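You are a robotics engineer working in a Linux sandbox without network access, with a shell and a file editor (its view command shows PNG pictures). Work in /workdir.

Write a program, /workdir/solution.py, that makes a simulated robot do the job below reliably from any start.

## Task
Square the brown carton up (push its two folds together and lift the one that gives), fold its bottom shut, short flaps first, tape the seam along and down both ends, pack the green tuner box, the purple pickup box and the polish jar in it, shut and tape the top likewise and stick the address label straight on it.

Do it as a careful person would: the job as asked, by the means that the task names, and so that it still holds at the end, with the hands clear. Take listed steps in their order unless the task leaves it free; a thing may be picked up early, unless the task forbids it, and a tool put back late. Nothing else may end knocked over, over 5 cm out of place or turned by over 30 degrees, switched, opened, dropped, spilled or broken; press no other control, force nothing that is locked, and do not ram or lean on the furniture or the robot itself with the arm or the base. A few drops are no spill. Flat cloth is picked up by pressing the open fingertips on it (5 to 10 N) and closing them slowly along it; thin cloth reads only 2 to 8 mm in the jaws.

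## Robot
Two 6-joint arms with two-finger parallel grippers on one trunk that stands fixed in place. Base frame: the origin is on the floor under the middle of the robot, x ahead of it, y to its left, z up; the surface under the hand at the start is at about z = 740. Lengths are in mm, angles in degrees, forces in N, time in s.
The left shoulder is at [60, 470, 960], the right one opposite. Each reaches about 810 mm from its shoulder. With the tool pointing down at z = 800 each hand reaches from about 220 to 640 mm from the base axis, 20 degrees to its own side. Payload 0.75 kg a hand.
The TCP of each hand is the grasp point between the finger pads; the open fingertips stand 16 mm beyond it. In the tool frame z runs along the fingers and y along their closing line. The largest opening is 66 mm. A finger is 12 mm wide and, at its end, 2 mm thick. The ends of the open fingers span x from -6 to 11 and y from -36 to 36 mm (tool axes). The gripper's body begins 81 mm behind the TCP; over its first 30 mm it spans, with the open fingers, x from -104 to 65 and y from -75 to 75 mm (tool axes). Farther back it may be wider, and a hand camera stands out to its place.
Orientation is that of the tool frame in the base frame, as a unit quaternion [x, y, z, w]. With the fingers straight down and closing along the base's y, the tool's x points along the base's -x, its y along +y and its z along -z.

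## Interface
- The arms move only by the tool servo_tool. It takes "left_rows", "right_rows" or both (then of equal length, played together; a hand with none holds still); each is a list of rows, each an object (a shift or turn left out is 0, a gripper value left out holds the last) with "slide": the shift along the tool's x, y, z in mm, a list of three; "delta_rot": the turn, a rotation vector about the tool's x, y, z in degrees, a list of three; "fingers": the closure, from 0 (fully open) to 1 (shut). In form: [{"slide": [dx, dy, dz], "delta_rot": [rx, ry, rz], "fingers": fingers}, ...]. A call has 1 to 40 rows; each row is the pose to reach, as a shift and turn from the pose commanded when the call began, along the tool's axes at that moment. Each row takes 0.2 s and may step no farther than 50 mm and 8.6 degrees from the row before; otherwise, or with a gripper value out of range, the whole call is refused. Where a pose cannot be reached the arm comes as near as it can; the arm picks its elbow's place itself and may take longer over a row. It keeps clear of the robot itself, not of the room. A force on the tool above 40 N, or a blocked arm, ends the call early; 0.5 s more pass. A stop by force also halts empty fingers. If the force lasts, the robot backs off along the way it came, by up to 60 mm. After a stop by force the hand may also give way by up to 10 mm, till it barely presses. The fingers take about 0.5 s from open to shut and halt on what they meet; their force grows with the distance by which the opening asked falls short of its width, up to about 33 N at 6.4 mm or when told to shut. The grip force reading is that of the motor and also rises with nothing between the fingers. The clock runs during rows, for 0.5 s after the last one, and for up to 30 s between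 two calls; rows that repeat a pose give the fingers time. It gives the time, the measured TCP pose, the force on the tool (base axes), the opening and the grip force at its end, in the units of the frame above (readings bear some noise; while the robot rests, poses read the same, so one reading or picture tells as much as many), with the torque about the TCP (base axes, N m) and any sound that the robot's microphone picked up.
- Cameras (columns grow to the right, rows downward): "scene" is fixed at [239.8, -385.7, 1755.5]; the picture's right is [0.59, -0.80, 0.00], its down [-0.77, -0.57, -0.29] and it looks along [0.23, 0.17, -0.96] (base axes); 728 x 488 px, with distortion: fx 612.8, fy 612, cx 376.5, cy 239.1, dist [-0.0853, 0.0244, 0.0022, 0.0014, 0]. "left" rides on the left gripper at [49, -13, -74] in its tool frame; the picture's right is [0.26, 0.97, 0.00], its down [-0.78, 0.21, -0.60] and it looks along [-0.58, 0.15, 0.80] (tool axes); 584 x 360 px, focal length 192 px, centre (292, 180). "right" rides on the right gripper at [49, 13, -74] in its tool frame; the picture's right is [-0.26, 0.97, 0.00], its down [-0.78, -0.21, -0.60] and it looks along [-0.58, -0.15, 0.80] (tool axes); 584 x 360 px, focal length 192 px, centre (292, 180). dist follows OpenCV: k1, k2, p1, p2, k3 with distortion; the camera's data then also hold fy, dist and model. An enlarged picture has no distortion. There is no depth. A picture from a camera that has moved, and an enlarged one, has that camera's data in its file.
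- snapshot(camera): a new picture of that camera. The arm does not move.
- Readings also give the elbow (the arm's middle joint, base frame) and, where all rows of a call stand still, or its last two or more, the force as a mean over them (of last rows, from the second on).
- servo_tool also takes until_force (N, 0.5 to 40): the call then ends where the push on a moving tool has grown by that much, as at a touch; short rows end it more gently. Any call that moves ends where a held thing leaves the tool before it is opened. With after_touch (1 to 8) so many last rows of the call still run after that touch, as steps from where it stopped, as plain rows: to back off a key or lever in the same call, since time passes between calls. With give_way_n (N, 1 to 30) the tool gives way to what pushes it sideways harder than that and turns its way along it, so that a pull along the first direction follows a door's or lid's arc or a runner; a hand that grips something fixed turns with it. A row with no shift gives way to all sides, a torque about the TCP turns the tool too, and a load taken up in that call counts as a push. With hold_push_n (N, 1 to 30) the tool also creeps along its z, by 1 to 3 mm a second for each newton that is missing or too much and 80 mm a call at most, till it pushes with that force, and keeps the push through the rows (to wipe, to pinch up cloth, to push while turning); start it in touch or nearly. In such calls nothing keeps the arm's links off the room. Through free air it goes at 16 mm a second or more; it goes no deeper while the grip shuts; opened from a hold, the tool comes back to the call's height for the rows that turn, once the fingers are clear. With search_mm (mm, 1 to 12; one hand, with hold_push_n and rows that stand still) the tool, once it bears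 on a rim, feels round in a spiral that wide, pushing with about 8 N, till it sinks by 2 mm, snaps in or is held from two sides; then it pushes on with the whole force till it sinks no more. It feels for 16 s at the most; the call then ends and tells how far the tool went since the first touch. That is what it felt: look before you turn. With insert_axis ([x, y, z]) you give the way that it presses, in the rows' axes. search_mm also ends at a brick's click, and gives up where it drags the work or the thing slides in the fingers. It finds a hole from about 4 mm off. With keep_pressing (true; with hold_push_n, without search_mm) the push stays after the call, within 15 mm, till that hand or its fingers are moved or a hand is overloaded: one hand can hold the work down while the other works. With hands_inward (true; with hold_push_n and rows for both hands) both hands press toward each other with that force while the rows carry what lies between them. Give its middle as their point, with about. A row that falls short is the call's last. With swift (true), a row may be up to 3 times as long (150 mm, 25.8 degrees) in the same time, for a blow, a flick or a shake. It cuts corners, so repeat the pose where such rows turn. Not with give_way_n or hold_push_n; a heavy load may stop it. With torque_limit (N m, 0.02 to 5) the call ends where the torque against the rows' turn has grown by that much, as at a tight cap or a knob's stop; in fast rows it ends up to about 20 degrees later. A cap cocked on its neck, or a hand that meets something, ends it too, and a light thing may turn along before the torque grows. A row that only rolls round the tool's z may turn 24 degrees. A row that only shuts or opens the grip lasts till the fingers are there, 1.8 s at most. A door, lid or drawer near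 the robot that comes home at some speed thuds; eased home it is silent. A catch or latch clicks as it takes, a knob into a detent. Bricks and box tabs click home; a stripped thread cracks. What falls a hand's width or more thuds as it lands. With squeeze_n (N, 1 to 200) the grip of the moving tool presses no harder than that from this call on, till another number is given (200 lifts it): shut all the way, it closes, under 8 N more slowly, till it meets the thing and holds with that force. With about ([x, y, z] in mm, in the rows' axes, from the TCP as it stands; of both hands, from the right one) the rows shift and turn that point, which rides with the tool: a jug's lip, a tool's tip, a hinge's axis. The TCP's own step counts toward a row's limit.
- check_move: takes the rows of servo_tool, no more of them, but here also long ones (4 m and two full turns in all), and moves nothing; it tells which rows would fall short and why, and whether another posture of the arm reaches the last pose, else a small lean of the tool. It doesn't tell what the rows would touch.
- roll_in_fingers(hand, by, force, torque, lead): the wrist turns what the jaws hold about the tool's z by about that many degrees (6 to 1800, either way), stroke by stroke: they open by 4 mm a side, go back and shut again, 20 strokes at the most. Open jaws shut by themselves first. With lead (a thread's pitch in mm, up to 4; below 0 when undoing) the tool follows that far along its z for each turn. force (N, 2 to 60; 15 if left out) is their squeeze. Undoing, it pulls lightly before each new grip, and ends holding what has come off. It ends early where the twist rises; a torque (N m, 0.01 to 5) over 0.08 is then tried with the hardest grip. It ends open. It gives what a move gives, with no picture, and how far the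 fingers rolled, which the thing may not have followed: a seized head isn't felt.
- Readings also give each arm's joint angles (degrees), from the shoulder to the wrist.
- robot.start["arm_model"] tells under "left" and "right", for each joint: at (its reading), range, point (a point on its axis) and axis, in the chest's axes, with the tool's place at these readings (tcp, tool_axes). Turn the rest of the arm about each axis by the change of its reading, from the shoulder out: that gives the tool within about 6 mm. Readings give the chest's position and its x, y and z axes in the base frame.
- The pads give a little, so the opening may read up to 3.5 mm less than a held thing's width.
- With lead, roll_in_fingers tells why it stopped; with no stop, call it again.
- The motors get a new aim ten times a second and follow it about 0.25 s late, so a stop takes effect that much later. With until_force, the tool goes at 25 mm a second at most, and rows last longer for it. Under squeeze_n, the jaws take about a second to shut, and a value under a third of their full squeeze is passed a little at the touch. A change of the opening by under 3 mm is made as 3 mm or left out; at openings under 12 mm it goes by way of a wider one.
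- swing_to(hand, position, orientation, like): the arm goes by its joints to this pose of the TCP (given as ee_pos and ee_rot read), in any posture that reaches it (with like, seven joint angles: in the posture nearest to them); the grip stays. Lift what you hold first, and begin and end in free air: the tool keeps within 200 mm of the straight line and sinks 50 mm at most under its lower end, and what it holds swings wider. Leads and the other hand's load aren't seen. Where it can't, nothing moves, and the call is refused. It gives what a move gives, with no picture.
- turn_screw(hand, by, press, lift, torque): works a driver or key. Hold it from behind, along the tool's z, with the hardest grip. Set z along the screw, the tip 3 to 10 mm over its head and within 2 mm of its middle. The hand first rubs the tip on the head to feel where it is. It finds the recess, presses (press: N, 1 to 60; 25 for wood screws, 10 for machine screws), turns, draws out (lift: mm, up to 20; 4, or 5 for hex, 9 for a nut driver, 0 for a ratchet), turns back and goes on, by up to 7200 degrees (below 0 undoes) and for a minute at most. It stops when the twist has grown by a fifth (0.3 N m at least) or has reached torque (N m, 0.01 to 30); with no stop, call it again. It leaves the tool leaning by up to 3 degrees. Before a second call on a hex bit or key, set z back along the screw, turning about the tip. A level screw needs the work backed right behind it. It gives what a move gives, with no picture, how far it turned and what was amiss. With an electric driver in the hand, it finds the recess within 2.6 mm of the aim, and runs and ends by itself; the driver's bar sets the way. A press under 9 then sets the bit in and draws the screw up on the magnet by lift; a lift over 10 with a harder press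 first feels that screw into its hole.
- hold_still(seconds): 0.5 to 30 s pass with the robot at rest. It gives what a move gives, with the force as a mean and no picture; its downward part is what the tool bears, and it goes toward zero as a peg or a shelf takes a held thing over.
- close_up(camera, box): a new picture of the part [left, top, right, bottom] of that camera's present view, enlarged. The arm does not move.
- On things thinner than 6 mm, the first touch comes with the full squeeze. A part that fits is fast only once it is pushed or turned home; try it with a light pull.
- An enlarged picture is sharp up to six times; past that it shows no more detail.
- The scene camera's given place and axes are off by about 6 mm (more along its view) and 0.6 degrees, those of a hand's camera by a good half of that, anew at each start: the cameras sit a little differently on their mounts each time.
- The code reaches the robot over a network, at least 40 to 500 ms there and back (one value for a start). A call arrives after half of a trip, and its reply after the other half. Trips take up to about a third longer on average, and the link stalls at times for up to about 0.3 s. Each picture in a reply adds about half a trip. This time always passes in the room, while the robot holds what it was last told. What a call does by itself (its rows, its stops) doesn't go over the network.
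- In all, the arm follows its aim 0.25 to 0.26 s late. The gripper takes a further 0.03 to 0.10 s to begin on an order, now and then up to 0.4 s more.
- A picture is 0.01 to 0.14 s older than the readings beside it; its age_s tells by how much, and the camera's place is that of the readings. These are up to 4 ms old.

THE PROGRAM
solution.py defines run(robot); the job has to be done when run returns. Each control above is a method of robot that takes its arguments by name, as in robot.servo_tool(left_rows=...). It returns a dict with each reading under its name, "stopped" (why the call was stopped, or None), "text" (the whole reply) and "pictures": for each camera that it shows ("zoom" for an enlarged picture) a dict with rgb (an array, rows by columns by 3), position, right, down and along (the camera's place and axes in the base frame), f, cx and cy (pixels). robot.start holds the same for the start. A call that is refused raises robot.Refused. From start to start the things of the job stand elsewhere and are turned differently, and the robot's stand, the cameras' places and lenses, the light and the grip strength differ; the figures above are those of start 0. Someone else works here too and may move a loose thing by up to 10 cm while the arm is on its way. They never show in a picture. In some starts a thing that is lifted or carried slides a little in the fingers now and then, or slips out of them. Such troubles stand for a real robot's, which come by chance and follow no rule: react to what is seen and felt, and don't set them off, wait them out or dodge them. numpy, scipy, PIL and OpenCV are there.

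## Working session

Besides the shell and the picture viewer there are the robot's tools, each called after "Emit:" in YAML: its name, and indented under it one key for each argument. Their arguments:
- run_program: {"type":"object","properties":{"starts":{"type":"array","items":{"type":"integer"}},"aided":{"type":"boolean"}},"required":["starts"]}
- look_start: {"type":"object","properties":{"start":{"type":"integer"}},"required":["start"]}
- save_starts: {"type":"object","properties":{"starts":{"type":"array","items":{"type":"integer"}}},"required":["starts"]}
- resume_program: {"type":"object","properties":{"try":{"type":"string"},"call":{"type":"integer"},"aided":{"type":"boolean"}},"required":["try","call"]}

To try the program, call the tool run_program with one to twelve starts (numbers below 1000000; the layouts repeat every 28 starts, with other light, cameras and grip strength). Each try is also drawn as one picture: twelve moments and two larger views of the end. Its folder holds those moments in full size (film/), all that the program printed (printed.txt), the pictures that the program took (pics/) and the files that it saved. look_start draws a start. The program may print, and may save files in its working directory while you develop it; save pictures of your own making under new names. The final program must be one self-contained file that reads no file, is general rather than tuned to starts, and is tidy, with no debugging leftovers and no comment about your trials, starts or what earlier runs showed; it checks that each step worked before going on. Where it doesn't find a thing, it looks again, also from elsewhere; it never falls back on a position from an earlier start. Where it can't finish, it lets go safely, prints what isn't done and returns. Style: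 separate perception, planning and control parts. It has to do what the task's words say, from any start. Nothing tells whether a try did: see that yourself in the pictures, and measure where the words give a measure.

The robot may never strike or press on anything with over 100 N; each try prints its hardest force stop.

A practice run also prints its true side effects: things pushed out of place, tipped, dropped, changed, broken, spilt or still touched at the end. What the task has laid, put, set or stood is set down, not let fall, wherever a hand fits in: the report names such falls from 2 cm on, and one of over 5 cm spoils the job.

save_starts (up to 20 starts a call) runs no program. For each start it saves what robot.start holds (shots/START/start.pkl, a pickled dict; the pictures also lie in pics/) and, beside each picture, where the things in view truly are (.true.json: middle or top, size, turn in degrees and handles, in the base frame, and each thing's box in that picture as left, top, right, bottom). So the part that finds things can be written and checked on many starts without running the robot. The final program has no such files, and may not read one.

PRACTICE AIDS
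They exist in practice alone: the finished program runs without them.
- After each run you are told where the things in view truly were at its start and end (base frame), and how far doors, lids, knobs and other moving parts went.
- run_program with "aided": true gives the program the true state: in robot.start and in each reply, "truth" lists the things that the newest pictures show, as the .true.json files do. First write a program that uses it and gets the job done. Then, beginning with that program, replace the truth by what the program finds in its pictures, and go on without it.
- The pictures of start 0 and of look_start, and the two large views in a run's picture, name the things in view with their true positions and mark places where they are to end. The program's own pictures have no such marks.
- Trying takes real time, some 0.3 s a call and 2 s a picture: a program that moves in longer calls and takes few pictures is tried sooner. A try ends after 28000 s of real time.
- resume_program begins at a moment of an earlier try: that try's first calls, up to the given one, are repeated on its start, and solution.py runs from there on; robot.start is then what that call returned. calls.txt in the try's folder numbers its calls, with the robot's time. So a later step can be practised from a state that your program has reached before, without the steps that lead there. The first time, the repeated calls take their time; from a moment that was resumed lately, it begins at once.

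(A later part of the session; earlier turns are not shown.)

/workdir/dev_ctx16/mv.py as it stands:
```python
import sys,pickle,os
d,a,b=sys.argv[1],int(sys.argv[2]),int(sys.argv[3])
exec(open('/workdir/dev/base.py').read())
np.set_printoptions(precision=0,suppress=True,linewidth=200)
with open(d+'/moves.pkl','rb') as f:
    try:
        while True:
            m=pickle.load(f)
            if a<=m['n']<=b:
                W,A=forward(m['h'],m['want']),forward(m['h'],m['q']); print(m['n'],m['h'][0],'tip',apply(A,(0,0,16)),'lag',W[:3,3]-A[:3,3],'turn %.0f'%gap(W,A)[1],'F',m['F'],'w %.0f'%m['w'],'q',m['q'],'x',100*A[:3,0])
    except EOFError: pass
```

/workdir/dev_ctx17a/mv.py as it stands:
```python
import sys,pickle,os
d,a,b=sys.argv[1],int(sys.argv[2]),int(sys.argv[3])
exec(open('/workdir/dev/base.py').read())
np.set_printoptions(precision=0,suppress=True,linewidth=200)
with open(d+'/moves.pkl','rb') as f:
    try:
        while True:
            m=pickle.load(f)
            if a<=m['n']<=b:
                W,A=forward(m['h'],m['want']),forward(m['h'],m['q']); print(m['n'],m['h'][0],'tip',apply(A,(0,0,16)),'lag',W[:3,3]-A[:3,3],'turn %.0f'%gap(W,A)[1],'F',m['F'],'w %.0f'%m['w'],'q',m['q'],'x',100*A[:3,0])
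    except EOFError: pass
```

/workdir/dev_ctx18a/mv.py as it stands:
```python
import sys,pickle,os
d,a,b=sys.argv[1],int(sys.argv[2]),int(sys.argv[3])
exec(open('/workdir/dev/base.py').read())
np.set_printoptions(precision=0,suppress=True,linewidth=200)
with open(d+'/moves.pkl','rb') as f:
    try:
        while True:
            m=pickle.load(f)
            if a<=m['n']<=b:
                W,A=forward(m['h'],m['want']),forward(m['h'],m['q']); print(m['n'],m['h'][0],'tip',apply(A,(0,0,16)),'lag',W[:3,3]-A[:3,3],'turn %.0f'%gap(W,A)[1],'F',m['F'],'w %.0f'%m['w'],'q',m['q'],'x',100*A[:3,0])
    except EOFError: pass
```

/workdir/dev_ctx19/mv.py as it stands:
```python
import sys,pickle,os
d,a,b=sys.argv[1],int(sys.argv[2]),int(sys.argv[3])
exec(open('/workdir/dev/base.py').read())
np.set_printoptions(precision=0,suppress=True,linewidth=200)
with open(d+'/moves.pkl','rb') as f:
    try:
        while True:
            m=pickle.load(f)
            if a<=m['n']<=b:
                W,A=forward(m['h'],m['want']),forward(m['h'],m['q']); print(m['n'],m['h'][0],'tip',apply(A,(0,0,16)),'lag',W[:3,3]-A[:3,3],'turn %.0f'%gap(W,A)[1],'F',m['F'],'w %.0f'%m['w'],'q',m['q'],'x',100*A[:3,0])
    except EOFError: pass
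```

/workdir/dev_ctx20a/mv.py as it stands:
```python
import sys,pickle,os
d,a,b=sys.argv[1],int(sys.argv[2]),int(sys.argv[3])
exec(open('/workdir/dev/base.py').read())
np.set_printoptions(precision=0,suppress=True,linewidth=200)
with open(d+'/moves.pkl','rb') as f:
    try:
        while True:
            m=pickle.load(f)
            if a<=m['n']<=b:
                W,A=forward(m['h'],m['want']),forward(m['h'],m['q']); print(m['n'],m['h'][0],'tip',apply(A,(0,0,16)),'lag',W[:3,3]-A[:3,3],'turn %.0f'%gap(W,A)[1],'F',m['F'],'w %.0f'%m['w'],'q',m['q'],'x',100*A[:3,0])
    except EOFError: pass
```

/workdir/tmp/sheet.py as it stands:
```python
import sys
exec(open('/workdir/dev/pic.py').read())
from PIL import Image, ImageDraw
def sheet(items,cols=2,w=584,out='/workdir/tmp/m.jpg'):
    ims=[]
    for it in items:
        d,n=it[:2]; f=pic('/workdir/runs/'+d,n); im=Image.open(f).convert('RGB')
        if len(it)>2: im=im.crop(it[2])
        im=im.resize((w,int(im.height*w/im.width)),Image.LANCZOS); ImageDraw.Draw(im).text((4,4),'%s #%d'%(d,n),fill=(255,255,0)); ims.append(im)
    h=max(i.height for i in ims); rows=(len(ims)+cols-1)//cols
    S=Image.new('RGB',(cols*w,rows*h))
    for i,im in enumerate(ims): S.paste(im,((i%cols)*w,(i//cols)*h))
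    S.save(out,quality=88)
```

View /workdir/tmp/m.jpg

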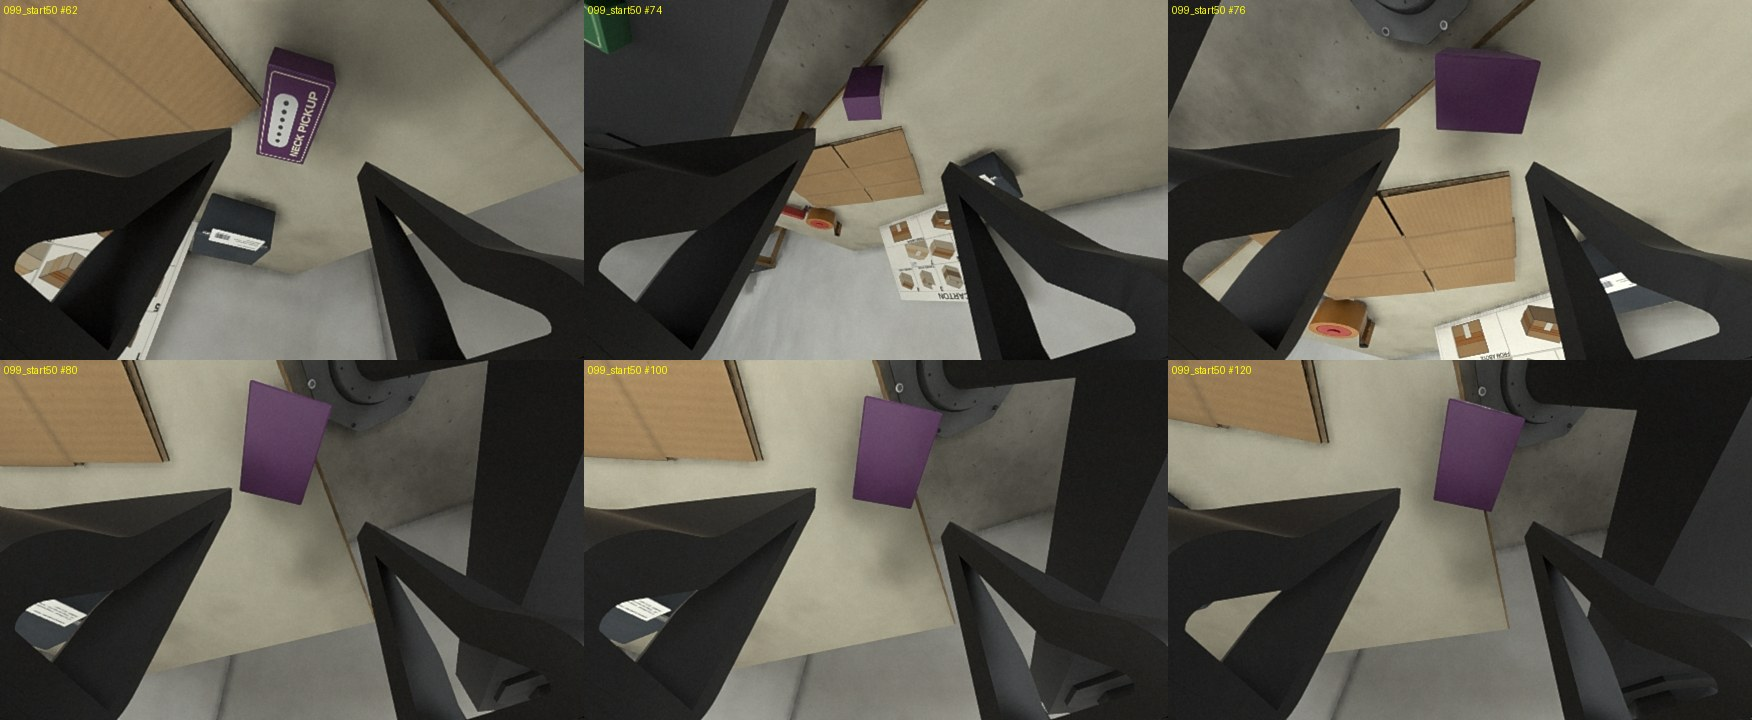

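```bash
cd /workdir; grep -H "LOST\|left the tool" runs/0[6-9]*/log.txt | cut -c1-170 | tail -60; ls -d runs/09[0-9]_* | wc -l
```

```text
runs/063_start32/log.txt:   !233 stopped in row 10 (left hand): the held thing left the tool; the commanded pose 
runs/078_start44/log.txt:   !36 stopped in row 5 (left hand): the held thing left the tool; the commanded pose i
runs/079_start18/log.txt:   !58 stopped in row 6 (left hand): the held thing left the tool; the commanded pose i
runs/079_start9/log.txt:   !537 stopped in row 4 (right hand): the held thing left the tool; the commanded pose 
runs/086_start44/log.txt:   !71 stopped in row 6 (left hand): the held thing left the tool; the commanded pose i
runs/091_start18/log.txt:   !71 stopped in row 7 (left hand): the held thing left the tool; the commanded pose is now the measured one
runs/091_start44/log.txt:   !60 stopped in row 5 (left hand): the held thing left the tool; the commanded pose is now the measured one
runs/093_start15/log.txt:   !480 stopped in row 9 (right hand): the held thing left the tool; the commanded pose is now the measured one
runs/093_start15/log.txt:   !494 stopped in row 8 (right hand): the held thing left the tool; the commanded pose is now the measured one
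runs/093_start15/log.txt:   !508 stopped in row 11 (right hand): the held thing left the tool; the commanded pose is now the measured one
runs/093_start28/log.txt:   !60 stopped in row 6 (left hand): the held thing left the tool; the commanded pose is now the measured one
runs/093_start8/log.txt:   !270 stopped in row 14 (right hand): the held thing left the tool; the commanded pose is now the measured one
runs/094_start15/log.txt:   !490 stopped in row 1 (right hand): the held thing left the tool; the commanded pose is now the measured one
runs/099_start50/log.txt:   !69 stopped in row 10 (left hand): the held thing left the tool; the commanded pose is now the measured one
runs/099_start50/log.txt:  LOST purple pickup box 312,15,893
44
```

```bash
cd /workdir; python3 -c "
exec(open('/workdir/tmp/sheet.py').read())
sheet([('099_start35',346),('099_start35',347),('099_start35',348),('099_start35',378),('099_start35',379),('099_start35',380)],3,584)"; python3 dev/mv.py runs/099_start35 333 362 | cut -c1-200; grep -n "pack\|plan reach the polish\|~" runs/099_start35/log.txt | cut -c1-200 | tail; cat dev/base.py | sed -n '/^class Arm/,$p'
```

```text
333 l tip [ 401.   79. 1089.] lag [ 0. -1.  0.] turn 0 F [-10.   9.  -6.] w 66 q [ 39.   9.  78.  27.  63. -47.] x [-13.  77. -63.]
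334 r tip [ 14.  63. 947.] lag [-0.  0. -1.] turn 0 F [1. 2. 6.] w 66 q [ 94.  17.  92.   4.  41. 171.] x [-15.  85.  50.]
337 r tip [  4.  70. 948.] lag [ 1.  1. -1.] turn 0 F [  3. -17.  -4.] w 66 q [ 100.   30.   67.  -10.   72. -138.] x [48. 84. 26.]
339 r tip [  8.  76. 916.] lag [-1.  0. -3.] turn 0 F [-1.  4.  6.] w 66 q [  99.   32.   70.  -10.   67. -138.] x [48. 84. 26.]
340 r tip [ 11.  79. 891.] lag [-2.  0. -3.] turn 0 F [-2.  3.  6.] w 66 q [  99.   34.   71.  -11.   64. -138.] x [48. 84. 26.]
341 r tip [ 13.  81. 868.] lag [-2.  1. -3.] turn 0 F [-3.  4.  5.] w 66 q [  99.   35.   73.  -11.   60. -137.] x [48. 84. 26.]
342 r tip [ 14.  84. 847.] lag [-2.  1. -3.] turn 0 F [-1.  4.  5.] w 66 q [  98.   37.   73.  -11.   58. -136.] x [48. 83. 26.]
343 r tip [ 15.  84. 845.] lag [-3.  1. -2.] turn 0 F [-2.  6.  7.] w 48 q [  98.   37.   74.  -11.   57. -136.] x [48. 83. 26.]
344 r tip [ 37.  82. 925.] lag [-0.  2.  3.] turn 1 F [-0. -1. -8.] w 48 q [  96.   32.   67.   -9.   69. -142.] x [48. 84. 25.]
345 r tip [ 467. -251.  980.] lag [-0. -0.  4.] turn 0 F [15. 10.  1.] w 48 q [ 35.  22.  74. -15.  86. -83.] x [ 48. -84.  26.]
349 r tip [ 465. -254.  982.] lag [2. 2. 2.] turn 1 F [ 6.  5. -5.] w 48 q [ 35.  21.  74. -15.  87. -83.] x [ 48. -84.  26.]
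350 r tip [ 468. -253.  873.] lag [-0.  1. -4.] turn 1 F [3. 3. 4.] w 48 q [ 35.  27.  87. -16.  68. -78.] x [ 47. -84.  26.]
351 r tip [ 471. -252.  845.] lag [ -3.   1. -11.] turn 2 F [ 2.  2. 10.] w 48 q [ 35.  29.  89. -17.  63. -76.] x [ 46. -85.  26.]
352 r tip [ 466. -254.  986.] lag [ 1.  2. -2.] turn 0 F [ 0. -0. -7.] w 48 q [ 35.  21.  74. -15.  87. -84.] x [ 48. -84.  26.]
353 r tip [ 466. -254.  987.] lag [ 1.  2. -3.] turn 0 F [-1. -0. -8.] w 48 q [ 35.  21.  74. -15.  87. -84.] x [ 48. -84.  26.]
357 r tip [ 467. -252.  990.] lag [ 1.  1. -7.] turn 1 F [-7. -5. -7.] w 48 q [ 35.  21.  73. -15.  87. -84.] x [ 48. -84.  25.]
358 r tip [ 469. -253.  871.] lag [-1.  1. -2.] turn 0 F [2. 1. 4.] w 48 q [ 35.  27.  86. -16.  69. -78.] x [ 47. -84.  26.]
359 r tip [ 475. -249.  845.] lag [ -7.  -2. -11.] turn 2 F [ 5.  3. 13.] w 48 q [ 35.  29.  88. -17.  63. -76.] x [ 46. -85.  26.]
360 r tip [ 468. -251.  980.] lag [-0. -0.  4.] turn 0 F [-1. -0. -8.] w 48 q [ 35.  22.  74. -15.  86. -84.] x [ 48. -84.  26.]
361 r tip [ 468. -251.  981.] lag [-0. -0.  3.] turn 0 F [-0. -0. -8.] w 48 q [ 35.  22.  74. -15.  86. -84.] x [ 48. -84.  26.]
63:     ~  C 315,-248,875 y-60.0 t90; wall 92; Blrfb 90,90,90,90; Tlrfb 0,0,-,1
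64:     ~ close_flaps done #231 t=442 cpu 9: C 315,-248,875 y-60.0 t90; wall 92; Blrfb 90,90,90,90; Tlrfb 0,-,9,1
69:     ~  C 315,-248,876 y-60.0 t90; wall 92; Blrfb 90,90,90,90; Tlrfb 0,-,-,1
78:     ~  C 314,-248,875 y-60.0 t90; wall 92; Blrfb 90,90,90,90
96:     ~ tape done #294 t=562 cpu 3: C 314,-248,875 y-60.0 t90; wall 92; Blrfb 90,90,90,90
100:     ~ turn_over done #319 t=629 cpu 5: C 517,-125,792 y-76.0 t90; wall 92; Blrfb 89,89,-,-; Tlrfb 0,0,8,0
105:plan reach the polish j (0,0,26 0.15 -40) 1.2
106:plan reach the polish j (0,0,26 0.075 120) 1.2
117:FAILED pack #384 Trouble('the polish jar does not go into the carton') set_in:2452 < pack:2463 < run:2637
118:     ~ end C 511,-163,792 y-61.0 t90; wall 92; Blrfb -,89,90,90; Tlrfb 0,0,7,0
class Arm:
    """One arm: where it truly is, where it is wanted, and the order that makes up for offsets, sag and friction."""

    def __init__(self, hand):
        self.hand = hand
        self.offset = np.zeros(6)
        self.bias = np.zeros(6)
        self.drag = np.zeros(6)
        self.push, self.point, self.load = np.zeros(3), vec(0, 0, 16), []
        self.read = self.want = self.sent = None
        self.in_step = False

    @property
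    def q(self):
        return self.read + self.offset

    @property
    def at(self):
        return forward(self.hand, self.q)

    @property
    def goal(self):
        return forward(self.hand, self.want)

    @property
    def lag(self):
        return self.goal[:3, 3] - self.at[:3, 3]

    def stay(self):
        self.want, self.sent, self.drag, self.push = self.q, forward(self.hand, self.read), np.zeros(6), np.zeros(3)
        self.in_step = False

    def order(self, q, drag, push):
        weight = torques(self.hand, q, WEIGHTS)
        sag = vec(0, 0.17, -0.1, 0, 0, 0) - vec(0, 0.25, 0, 0.79, 1.0, 0) * weight
        friction = vec(0.2, 0.56 + 0.07 * abs(weight[1]), 0.4, 0.23, 0.24, 0.2)
        effort = torques(self.hand, q, [(3, self.point, push)] + self.load) / STIFFNESS
        return np.clip(q - self.offset + sag + effort + self.bias + drag * friction, LOW + 0.3, HIGH - 0.3)

    def orders(self, qs, pushes):
        want, drag, out = self.want, self.drag, []
        for q, push in zip(qs, pushes):
            drag = np.clip(drag + (q - want) / 0.25, -1, 1)
            want = q
            out.append((want, drag, push, forward(self.hand, self.order(q, drag, push))))
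        return out


class Rig:
    """The two arms, driven by true poses."""

    def __init__(self, robot):
        self.robot = robot
        self.arm = {h: Arm(h) for h in HANDS}
        self.take(robot.start)
        for arm in self.arm.values():
            arm.stay()

    def take(self, reply):
        short = re.search(r'.*out of reach.*', reply['text'])
        self.reply = reply = dict(reply, stopped=reply.get('stopped') or (short and short.group()))
        for h, arm in self.arm.items():
            arm.read = refined(h, np.delete(np.array(reply[h + '_joint angles'], float), 2), reply[h + '_ee_pos'])
            arm.force = np.array(reply.get(h + '_mean force', reply[h + '_force']), float)
            arm.width = reply[h + '_grip_width']
        return reply

    def goal(self, hand):
        return self.arm[hand].goal

    def at(self, hand):
        return self.arm[hand].at

    def play(self, paths, fingers=None, **options):
        """Takes the hands through their poses, one pose a row."""
        joints = {h: list(accumulate(path, lambda q, T: nearest(h, T, q), initial=self.arm[h].want))[1:] for h, path in paths.items()}
        return self.drive(joints, fingers, **options)

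    def drive(self, joints, fingers=None, push=None, loose=False, **options):
        """Plays joint angles; push gives the force that a hand is to exert at the end, or one for each row."""
        n, plan = max(len(qs) for qs in joints.values()), {}
        for h, qs in joints.items():
            arm = self.arm[h]
            forces = np.asarray((push or {}).get(h, arm.push), float)
            forces = np.linspace(arm.push, forces, n + 1)[1:] if forces.ndim == 1 else forces
            plan[h] = arm.orders(qs + qs[-1:] * (n - len(qs)), forces)
        grips = [{h: {'fingers': float(np.ravel(f)[min(i, np.size(f) - 1)])} for h, f in (fingers or {}).items()} for i in range(n)]
        first = 0
        while first < n:
            steps, last, rows = [], {h: self.arm[h].sent for h in plan}, {}
            for i in range(first, min(first + 40, n)):
                k = max(len(line(last[h], plan[h][i][3], 48.0, 8.3)) for h in plan)
                steps += [(i, j + 1 == k, {h: blend(last[h], plan[h][i][3], (j + 1) / k) for h in plan}) for j in range(k)]
                last = steps[-1][2]
            for h in plan:
                moves = [(i, inv(self.arm[h].sent) @ sent[h]) for i, _, sent in steps[:40]]
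                rows[h + '_rows'] = [{'slide': D[:3, 3].tolist(), 'delta_rot': rotvec(D[:3, :3]).tolist(), **grips[i].get(h, {})} for i, D in moves]
            reply = self.take(self.robot.servo_tool(**rows, **options))
            stop = reply['stopped'] or ''
            row = re.search(r'row (\d+)', stop)
            i, reached, sent = steps[min(int(row.group(1)) if row else 40, 40, len(steps)) - 1]
            first = i + reached
            for h in plan:
                self.arm[h].want, self.arm[h].drag, self.arm[h].push, self.arm[h].sent = *plan[h][i][:3], sent[h]
            if stop:
                self.recover(stop, plan)
                if not (loose and 'left the tool' in stop):
                    break
        self.reply = reply
        return reply

    def recover(self, stop, moving):
        """After a stop both arms are told to stay where they are: one that was not at fault takes up its push again."""
        for h, arm in self.arm.items():
            if h + ' hand' in stop or list(moving) == [h]:
                arm.stay()
            elif 'out of reach' not in stop:
                arm.sent, arm.in_step = forward(h, arm.read), False
        for h, arm in self.arm.items():
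            if h not in moving and arm.push.any() and 'out of reach' not in stop:
                self.drive({h: [arm.want]})

    def move(self, hand, *targets, mm=30.0, deg=7.0, fingers=None, push=None, **options):
        path = route(self.goal(hand), targets, mm, deg)
        return self.play({hand: path}, None if fingers is None else {hand: fingers}, push=None if push is None else {hand: push}, **options)

    def touch(self, hand, way, distance, give=4.0, step=3.0):
        """Steps on from free air till the hand stays behind by give; tells whether it met something."""
        arm, way = self.arm[hand], unit(way)
        least = np.inf
        for _ in range(int(np.ceil(distance / step))):
            self.move(hand, shifted(arm.goal, step * way))
            least = min(least, arm.lag @ way)
            if self.reply['stopped'] or arm.lag @ way > least + give:
                return True
        return False

    def both(self, L, R, mm=30.0, deg=7.0, fingers=None, **options):
        ends = {'left': L, 'right': R}
        n = max(len(line(self.goal(h), T, mm, deg)) for h, T in ends.items())
        return self.play({h: [blend(self.goal(h), T, (i + 1) / n) for i in range(n)] for h, T in ends.items()}, fingers, **options)

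    def grip(self, hand, closure, rows=3, **options):
        return self.drive({hand: [self.arm[hand].want] * rows}, {hand: closure}, **options)

    def swing(self, hand, q):
        arm = self.arm[hand]
        drag = np.clip((q - arm.q) / 0.25, -1, 1)
        order = arm.order(q, drag, np.zeros(3))
        T = forward(hand, order)
        try:
            reply = self.take(self.robot.swing_to(hand=hand, position=T[:3, 3].tolist(), like=np.insert(order, 2, 0.0).tolist(),
                                                  orientation=Rotation.from_matrix(T[:3, :3]).as_quat().tolist()))
        except self.robot.Refused:
            return arm.stay()
        arm.want, arm.drag, arm.push, arm.sent, arm.in_step = q, drag, np.zeros(3), T, True
        if reply['stopped']:
            arm.stay()

    def lower(self, hand, *targets, mm=15.0):
        """Takes a hand down from pose to pose while nothing is in its way; tells whether it got through."""
        return all(not self.move(hand, T, mm=mm)['stopped'] and self.arm[hand].lag[2] > -9 for T in targets)

    def trim(self, hand):
        """In free air: takes what the arm still lags, as under a load, into its later orders."""
        arm = self.arm[hand]
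        arm.bias = np.clip(arm.bias + arm.want - arm.q, -6, 6)


def route(A, targets, mm=30.0, deg=7.0):
    path = []
    for B in targets:
        path += line(A, B, mm, deg)
        A = B
    return path
```

View /workdir/tmp/m.jpg

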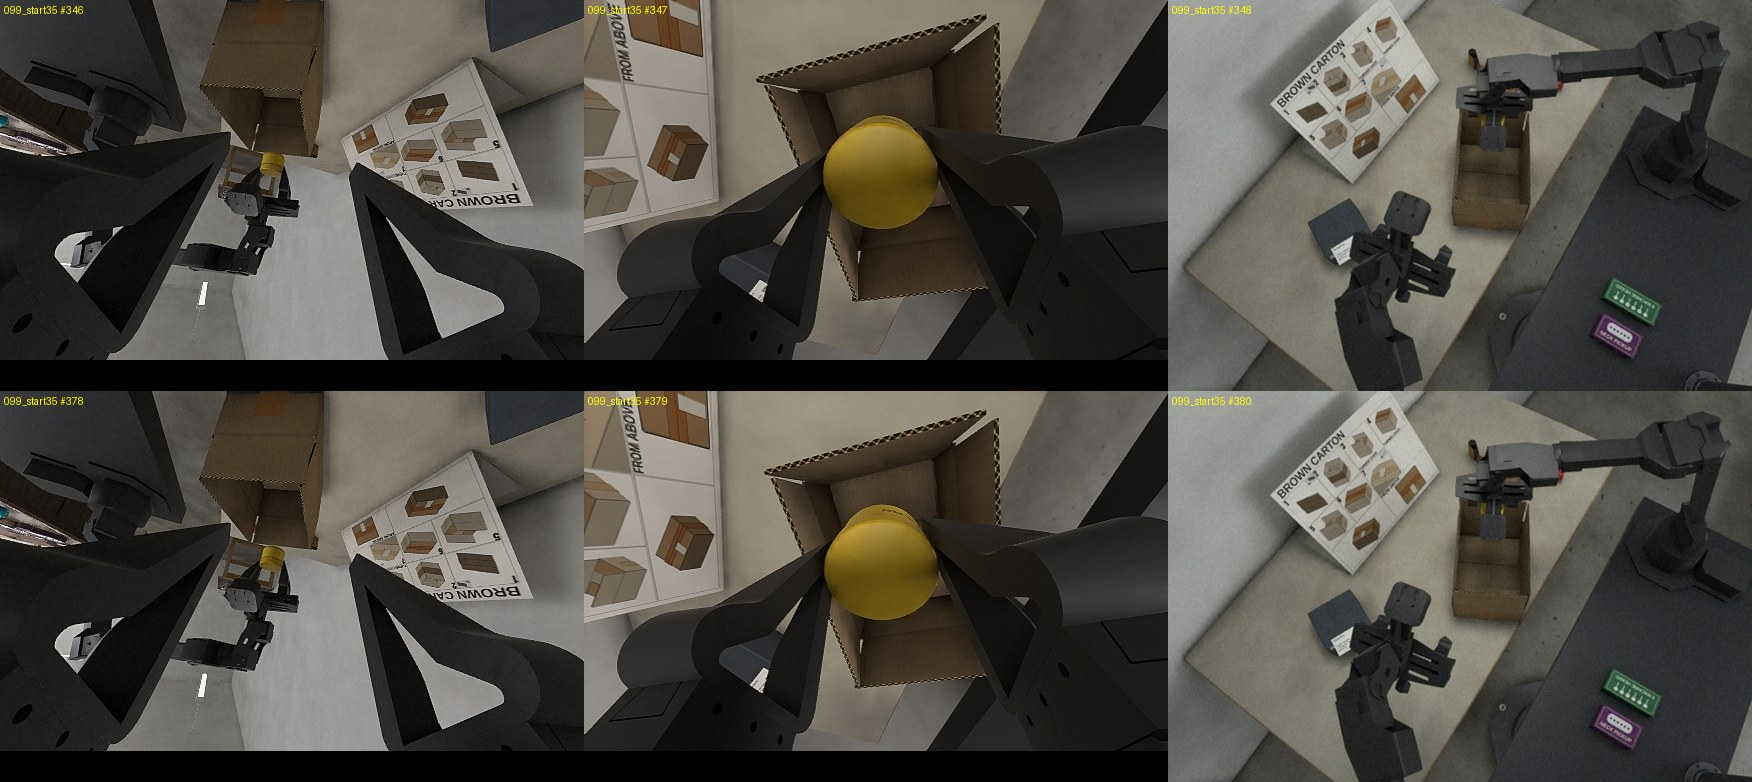

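```bash
cd /workdir; grep -H -A0 "turn_over done" runs/09[1-9]*/log.txt | sed 's/.*runs.//; s/log.txt.*Blrfb/ /' | cut -c1-80 | tr '\n' '|' | fold -w 200; echo; grep -n "" runs/099_start84/log.txt | sed -n '/pack done/,$p' | cut -c1-220 | head -70
```

```text
091_start10/  89,89,-,-; Tlrfb 1,0,0,1|--|091_start18/  89,89,-,-; Tlrfb 0,0,1,1|--|091_start19/  89,-,-,-|--|091_start20/  89,89,-,-; Tlrfb 1,0,0,0|--|091_start44/  89,-,-,-; Tlrfb 0,0,0,1|--|091_sta
rt9/  89,-,-,-; Tlrfb 0,0,0,1|--|093_start11/  89,89,-,-; Tlrfb 1,1,0,0|--|093_start13/  89,89,-,-|--|093_start15/  89,-,-,-|--|093_start44/  89,89,-,-; Tlrfb 0,0,4,0|--|093_start8/  89,89,-,-|--|097_
start17/  89,89,-,-; Tlrfb 0,0,0,1|--|097_start21/  89,89,-,-; Tlrfb 0,0,0,1|--|097_start23/  89,89,-,-; Tlrfb -1,0,5,0|--|097_start24/  89,89,-,-; Tlrfb 0,1,0,0|--|097_start25/  89,89,-,-; Tlrfb 0,0,
0,1|--|097_start26/  89,89,-,-; Tlrfb 0,0,0,1|--|097_start27/  89,89,-,-; Tlrfb 0,1,0,0|--|097_start6/  89,-,-,-; Tlrfb 0,0,0,1|--|099_start16/  89,-,-,-|--|099_start29/  89,89,-,-|--|099_start30/  89
,89,-,-|--|099_start31/  89,89,-,-; Tlrfb 1,0,0,1|--|099_start35/  89,89,-,-; Tlrfb 0,0,8,0|--|099_start42/  89,89,-,-; Tlrfb 2,0,0,1|--|099_start43/  89,-,-,-; Tlrfb 0,0,0,1|--|099_start54/  89,89,-,
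-|--|099_start84/  89,89,-,-|
114:     ~ pack done #413 t=744 cpu 9: C 516,-155,792 y-61.0 t90; wall 88; Blrfb -,89,90,90
115:plan take the front fla (0 0 0) 0.0
116:   see #418 0.90 441,-197,29,92,1,1,0,1 err 3,-2,0,4
117:plan find room to work (440 -200 30) 1.2
118:plan fold the back flap (90 45 180) 0.6
119:plan hold the short fla (-83 40 0 42 180) 0.1
120:plan fold the front fla (-95 -42 0 0) 0.5
121:plan press the back fla (-88 -68 180 -10) 0.9
122:plan fold the right fla (10 -15 0) 0.5
123:   see #428 0.90 437,-200,29,92,1,1,-1,1 err 3,-1,0,4
124:   see #435 0.82 439,-198,30,92,1,4,0,-1 err 2,-1,0,3
125:[pull_square] #438 t=783 | L 477,-81,916 lag -3,-4,-2 F -14,21,-1 w 2 | R 520,-297,905 lag -1,2,0 F 2,-3,3 w 2
126:     ~  C 518,-158,793 y-61.0 t90; wall 88; Blrfb 89,89,90,90; Tlrfb 0,1,0,0
127:[fold_right] #442 t=792 | R 474,-221,957 lag 1,0,3 F 0,-1,-6 w 56
128:     ~  C 517,-159,792 y-61.0 t90; wall 88; Blrfb 89,89,90,90; Tlrfb 0,48,0,0
129:plan hold the carton (-105 30 180) 0.0
130:   see #447 0.89 440,-200,29,92,1,1,50,0 err 3,0,0,3
131:   follow #455 0.90 440,-200,29,92,1,1,50,0 err 2,1,0,3
132:   press l 1,0,-2 8
133:   ease 1,0,-2 8
134:[fold_left] #462 t=821 | L 470,-86,845 lag 1,0,-2 F -3,3,9 w 40
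135:     ~  C 516,-160,792 y-61.0 t90; wall 88; Blrfb -,89,90,90; Tlrfb 94,48,0,0
136:   ease 1,0,-1 8
137:   follow #469 0.82 442,-203,29,92,100,1,50,0 err 5,-3,0,4
138:   press r 2,0,1 7
139:   follow #474 0.85 442,-203,29,92,100,1,100,0 err 4,-2,0,4
140:[pin_right] #474 t=833 | R 445,-295,835 lag 2,0,1 F 1,0,7 w 0
141:     ~  C 516,-160,792 y-61.0 t90; wall 88; Blrfb 89,89,90,90; Tlrfb 101,99,0,0
142:   ease 3,0,1 8
143:[bend_back] #477 t=839 | L 467,-87,848 lag 1,-3,3 F -7,16,8 w 3
144:   follow #482 0.76 437,-203,30,93,92,0,92,50 err 2,0,-1,4
145:[take_over] #484 t=847 | R 512,-254,885 lag 2,-1,-1 F 15,-2,-2 w 2
146:[hand_over] #485 t=851 | L 398,-34,933 lag 1,-1,4 F 1,1,-7 w 26 | R 508,-254,883 lag 3,-3,-3 F 2,1,0 w 3
147:     ~  C 505,-158,793 y-56.0 t90; wall 88; Blrfb 89,89,90,89; Tlrfb 88,86,52,0
148:   see #490 0.81 432,-207,34,93,92,3,92,52 err 2,-2,0,4
149:   press r 3,0,0 13
150:   press r 2,0,0 13
151:   follow #499 0.86 432,-206,34,92,90,3,90,90 err 3,0,1,4
152:   press l 10,1,-7 22
153:[fold_long] #503 t=875 | L 375,-141,860 lag 10,1,-7 F -1,-5,31 w 48
154:     ~  C 505,-159,792 y-57.0 t90; wall 88; Blrfb 89,89,90,90; Tlrfb 90,90,90,79
155:   !506 stopped in row 3 (left hand): the force on the tool passed its limit at 40 N (the readings are from after the stop); the commanded pose is now the measured one
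156:     ~ close_flaps done #507 t=877 cpu 10: C 504,-164,792 y-59.0 t90; wall 88; Blrfb 89,89,90,90; Tlrfb 89,89,89,89
157:   see #512 0.86 431,-210,31,93,90,89,90,90 err 4,-3,0,5
158:plan steady the carton (80 140 30 0) 1.0
159:plan reach the tape gun 0 0.0
160:[take_gun] #520 t=909 | R 604,-465,952 lag 1,0,0 F -13,5,-4 w 22
161:     ~  C 505,-164,792 y-59.0 t90; wall 88; Blrfb -,89,90,90; Tlrfb 89,89,85,81
162:   gunfit -2,0,1 0,-3,0 0.74
163:  gun #526 U0 -134,-1,-46 phi -43 lag -1,0,1 w 22
164:  gun #527 U0 -130,-1,-46 phi -43 lag -5,1,1 w 22 rip
165:  gun #528 U6 -132,-1,-44 phi -43 lag -4,0,-2 w 22
166:  gun #529 U9 -133,-1,-45 phi -43 lag -3,0,-2 w 22
167:  gun #530 U9 -127,-1,7 phi -43 lag -7,2,-3 w 23 snap rip rip
168:  gun #531 U9 -115,0,18 phi -15 lag 1,-1,-3 w 23
169:  gun #532 U9 -113,1,16 phi -9 lag 5,-4,-5 w 23
170:  gun #533 U9 -111,2,13 phi -15 lag 0,-1,3 w 23
171:  gun #534 U9 -110,1,17 phi -9 lag 4,-3,-5 w 23
172:  gun #535 U9 -91,1,17 phi -18 lag -12,0,4 w 22
173:  gun #536 U9 -84,-1,21 phi -14 lag -8,-1,-3 w 22 rip
174:  gun #537 U9 23,2,19 phi -13 lag -2,-4,-1 w 22 rip rip rip
175:[steady] #541 t=945 | L 444,-112,854 lag 2,0,-1 F -6,7,10 w 0 q 44,60,50,66,50,-91
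176:     ~  C 504,-163,792 y-59.0 t90; wall 88; Blrfb -,89,90,90; Tlrfb 89,89,86,86
177:  gun #543 U0 56,1,19 phi -6 lag -4,-3,0 w 22 rip
178:   follow #546 0.83 430,-206,31,92,90,89,90,90 err 3,0,0,4
179:  gun #547 U0 113,5,11 phi 49 lag 1,-3,1 w 22 rip rip
180:  gun #548 U0 116,4,10 phi 50 lag 0,-3,3 w 22
181:  gun #549 U0 122,5,10 phi 50 lag -1,-3,2 w 22
182:  gun #550 U0 125,5,10 phi 50 lag 0,-3,2 w 22
183:  gun #551 U0 132,5,10 phi 49 lag -2,-3,2 w 22
```

```bash
cd /workdir; python3 dev/mv.py runs/099_start84 498 512 | cut -c1-200; python3 -c "
exec(open('/workdir/tmp/sheet.py').read())
sheet([('099_start84',497),('099_start84',498),('099_start84',499),('099_start84',510),('099_start84',511),('099_start84',512)],3,584)"; grep -n "" runs/099_start84/log.txt | sed -n '184,215p' | cut -c1-200; grep -h "press l.* 22$" runs/09[1-9]*/log.txt | sort | uniq -c | sort -rn | head -30
```

```text
500 l tip [ 375. -141.  860.] lag [ 9.  1. -8.] turn 1 F [-4.  1. 21.] w 48 q [ 64.  47.  62. -10.  29.  15.] x [-42.  61. -67.]
501 l tip [ 375. -141.  860.] lag [10.  1. -7.] turn 1 F [-3.  0. 26.] w 48 q [ 64.  47.  63. -10.  29.  15.] x [-43.  61. -67.]
502 l tip [ 375. -141.  860.] lag [10.  1. -7.] turn 1 F [-1. -4. 29.] w 48 q [ 64.  47.  63. -10.  29.  16.] x [-43.  61. -67.]
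503 l tip [ 375. -141.  860.] lag [10.  1. -7.] turn 1 F [-1. -5. 31.] w 48 q [ 64.  47.  63. -10.  29.  16.] x [-43.  60. -67.]
505 r tip [ 500. -263.  847.] lag [2. 0. 1.] turn 1 F [  3.   0. -10.] w 0 q [ 2. 50. 77. 62. 90. 49.] x [-14.  36.  92.]
508 r tip [ 392. -478. 1094.] lag [ 5. -2. -5.] turn 1 F [11. -4.  4.] w 0 q [ -25.   -4.   95.   39.   99. -103.] x [-12. -76. -64.]
184:  gun #552 U0 142,11,-6 phi 47 lag -3,-6,13 w 22
185:  gun #553 U3 143,5,-12 phi 56 lag -1,-2,2 w 22
186:  gun #554 U3 131,5,-17 phi 59 lag 6,-1,2 w 22 rip
187:  gun #555 U-2 132,7,-18 phi 60 lag 4,-2,5 w 22
188:  gun #556 U-6 131,6,-20 phi 60 lag 6,-1,6 w 23
189:  gun #557 U-6 129,7,-50 phi 56 lag 6,-2,4 w 23 rip snap rip
190:  gun #558 U-6 129,7,-53 phi 44 lag 6,-3,6 w 23 snap
191:plan reach the tape gun 0 0.0
192:[put] #567 t=987 | R 499,-636,866 lag 1,1,0 F 0,2,-7 w 53
193:   see #574 0.85 432,-212,32,92,90,89,90,90 err 4,-4,1,4
194:  TAPE True R 42,40,37,36,33,39,39,39,36 L 59,59,56,55,57,53,56,49,44 T min 57
195:     ~ tape done #579 t=1002 cpu 2: C 505,-164,792 y-59.0 t90; wall 88; Blrfb -,89,-,90; Tlrfb 89,89,86,86
196:plan find room to work (440 -200 30) 1.2
197:plan take the label (1.58 (0 0 90) 12 34 0) 1.6
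198:   label #586 2,1,0,0,-1,0 1.00 at 567,88,815 -27 [569.0, 83.0, 815.0] -117.0 0
199:   label #595 0,0,0,0,0,0 0.00 at 567,88,815 -27 [465.0, -194.0, 929.0] -149.0 35
200:   follow #598 0.85 432,-212,32,92,90,89,90,90 err 4,-5,1,4
201:plan press the label on (180 65 180) 0.1
202:   label #604 2,-3,1,-1,0,0 0.66 at 470,-193,867 -58 [468.0, -198.0, 864.0] -149.0 37
203:   label #620 0,0,1,-1,0,0 1.00 at 468,-190,846 -58 [467.0, -191.0, 848.0] -151.0 3
204:     ~ label done #623 t=1097 cpu 8: C 504,-162,792 y-58.0 t90; wall 88; Blrfb -,89,90,-; Tlrfb 89,89,86,86
      1    press l 8,0,-9 22
      1    press l 10,1,-7 22
```

View /workdir/tmp/m.jpg

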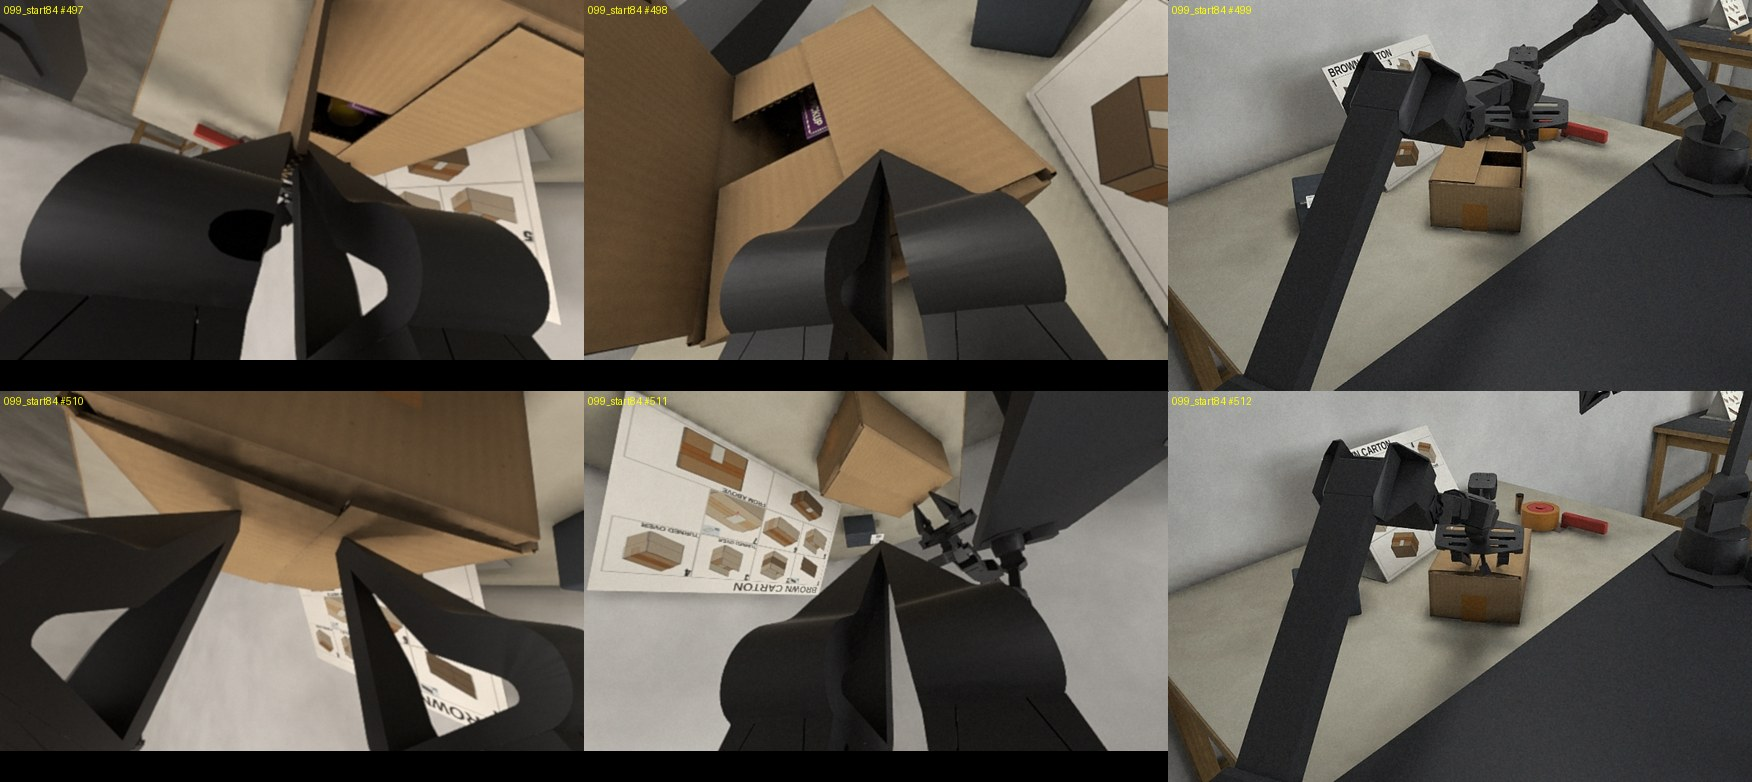

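```bash
cd /workdir; cp -r dev dev_ctx21a 2>/dev/null; grep -n "ITEMS\|item_solids\|item_points\|packed_thing\|SPREADING\|PACKING\|plan_front_pinch\|take_front" dev/*.py | grep -v "^dev/t[0-9]" | cut -c1-190; grep -n -B2 -A22 "^def table_tones" dev/eye.py; grep -n -i -A3 "warn" runs/099_start16/printed.txt | head; grep -n "median\|\.mean(" dev/eye.py dev/find.py | cut -c1-170
```

```text
dev/eye.py:94:            if colour in ITEMS or colour == 'white':
dev/find.py:29:def packed_thing(name):
dev/find.py:30:    size = ITEMS[name]
dev/find.py:31:    return Thing(name, {name: item_solids(name, pose())}, [(name, size[2] / 2, np.add(size[:2], 6), (0, 0))],
dev/find.py:47:    return {t.name: t for t in things + [packed_thing(name) for name in ITEMS]}
dev/job.py:103:        regions = {name: REGIONS.get(name, ((410, 130), (220, 260))) for name in ('tape gun', 'label feeder', *ITEMS)}
dev/job.py:130:                self.held[hand] = apply(inv(grasp), item_points(thing.name))
dev/job.py:131:                if self.lift(hand, ITEMS[thing.name][1], way_up(hand, T, self.held[hand], blocks)):
dev/job.py:174:            if self.carry('left', thing, ITEMS[thing.name][1], shifted(T, 60 * Z), [T]):
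dev/job.py:182:        waiting = list(ITEMS)
dev/job.py:410:        self.turn_flap(hand, self.carton.hinge(side), grasp, SPREADING)
dev/job.py:413:    def take_front(self):
dev/job.py:415:            grasp = plan_front_pinch(self.carton, self.blocks('carton'))
dev/job.py:416:            return grasp, [flap_pose(self.carton.hinge('front'), grasp, *row) for row in SPREADING[::2]]
dev/job.py:568:            self.spread('right', 'front', self.take_front())
dev/job.py:815:            if not self.carry('right', thing, ITEMS[thing.name][1], path[0], path):
dev/job.py:820:                through = rig.lower('right', *path[:-1], shifted(path[-1], 16 * Z)) or not self.holds('right', ITEMS[thing.name][1])
dev/job.py:832:        for name in PACKING:
dev/job.py:842:            inside.append(standing_block(packed_frame(self.carton, name, turn), ITEMS[name]))
dev/plan.py:9:def item_points(name):
dev/plan.py:10:    length, width, height = ITEMS[name]
dev/plan.py:190:SPREADING = [(a, a, CARD, 62) for a in (0, -6, -12, -12, -6, -1)]
dev/plan.py:257:def plan_front_pinch(carton, blocks):
dev/plan.py:262:        path = [flap_pose(H, grasp, 0, 0, height=135)] + [flap_pose(H, grasp, *row) for row in SPREADING[::2]]
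dev/plan.py:452:PACKING = {'polish jar': (-58, 0), 'green tuner box': (48, 0), 'purple pickup box': (48, ITEMS['green tuner box'][2])}
dev/plan.py:461:    x, height = PACKING[name]
dev/shape.py:105:ITEMS = {'green tuner box': (115.0, 50.0, 34.0), 'purple pickup box': (90.0, 52.0, 38.0), 'polish jar': (52.0, 52.0, 42.0)}
dev/shape.py:116:def item_solids(name, T):
dev/shape.py:117:    size = ITEMS[name]
1:
numpy/_core/fromnumeric.py:3860: RuntimeWarning: Mean of empty slice.
2-  return _methods._mean(a, axis=axis, dtype=dtype,
3:
numpy/_core/_methods.py:136: RuntimeWarning: invalid value encountered in divide
4-  ret = um.true_divide(
dev/eye.py:84:        return np.median(tones[np.abs(warm - np.percentile(warm, 30)) < 0.08], axis=0)
dev/eye.py:109:            centre = px[ring].mean(0)
dev/eye.py:142:                inside, outside = level[:, :2].mean(1, keepdims=True), level[:, -2:].mean(1, keepdims=True)
dev/eye.py:144:                shift = shift + np.clip(4.5 * (share.mean(1) - 0.5), -1, 1)
dev/find.py:116:        points = np.vstack([[0.8 * p + 0.2 * s.mean(0) for p in s[[0, 3, 5, 6]]] for s in carton.solids])
dev/find.py:120:            match = match + np.where(sample(view.hidden, px, 1) > 0, 0.7, sample(view.score('brown'), px)).mean(1)
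dev/find.py:162:        more = np.minimum(warmth[:, :2].mean(1), warmth[:, 2:4].mean(1)) - np.median(warmth[:, 4:], axis=1)
dev/find.py:163:        facing = unit(view.pose()[:3, 3] - points.mean(0)) @ normal > 0.3
```

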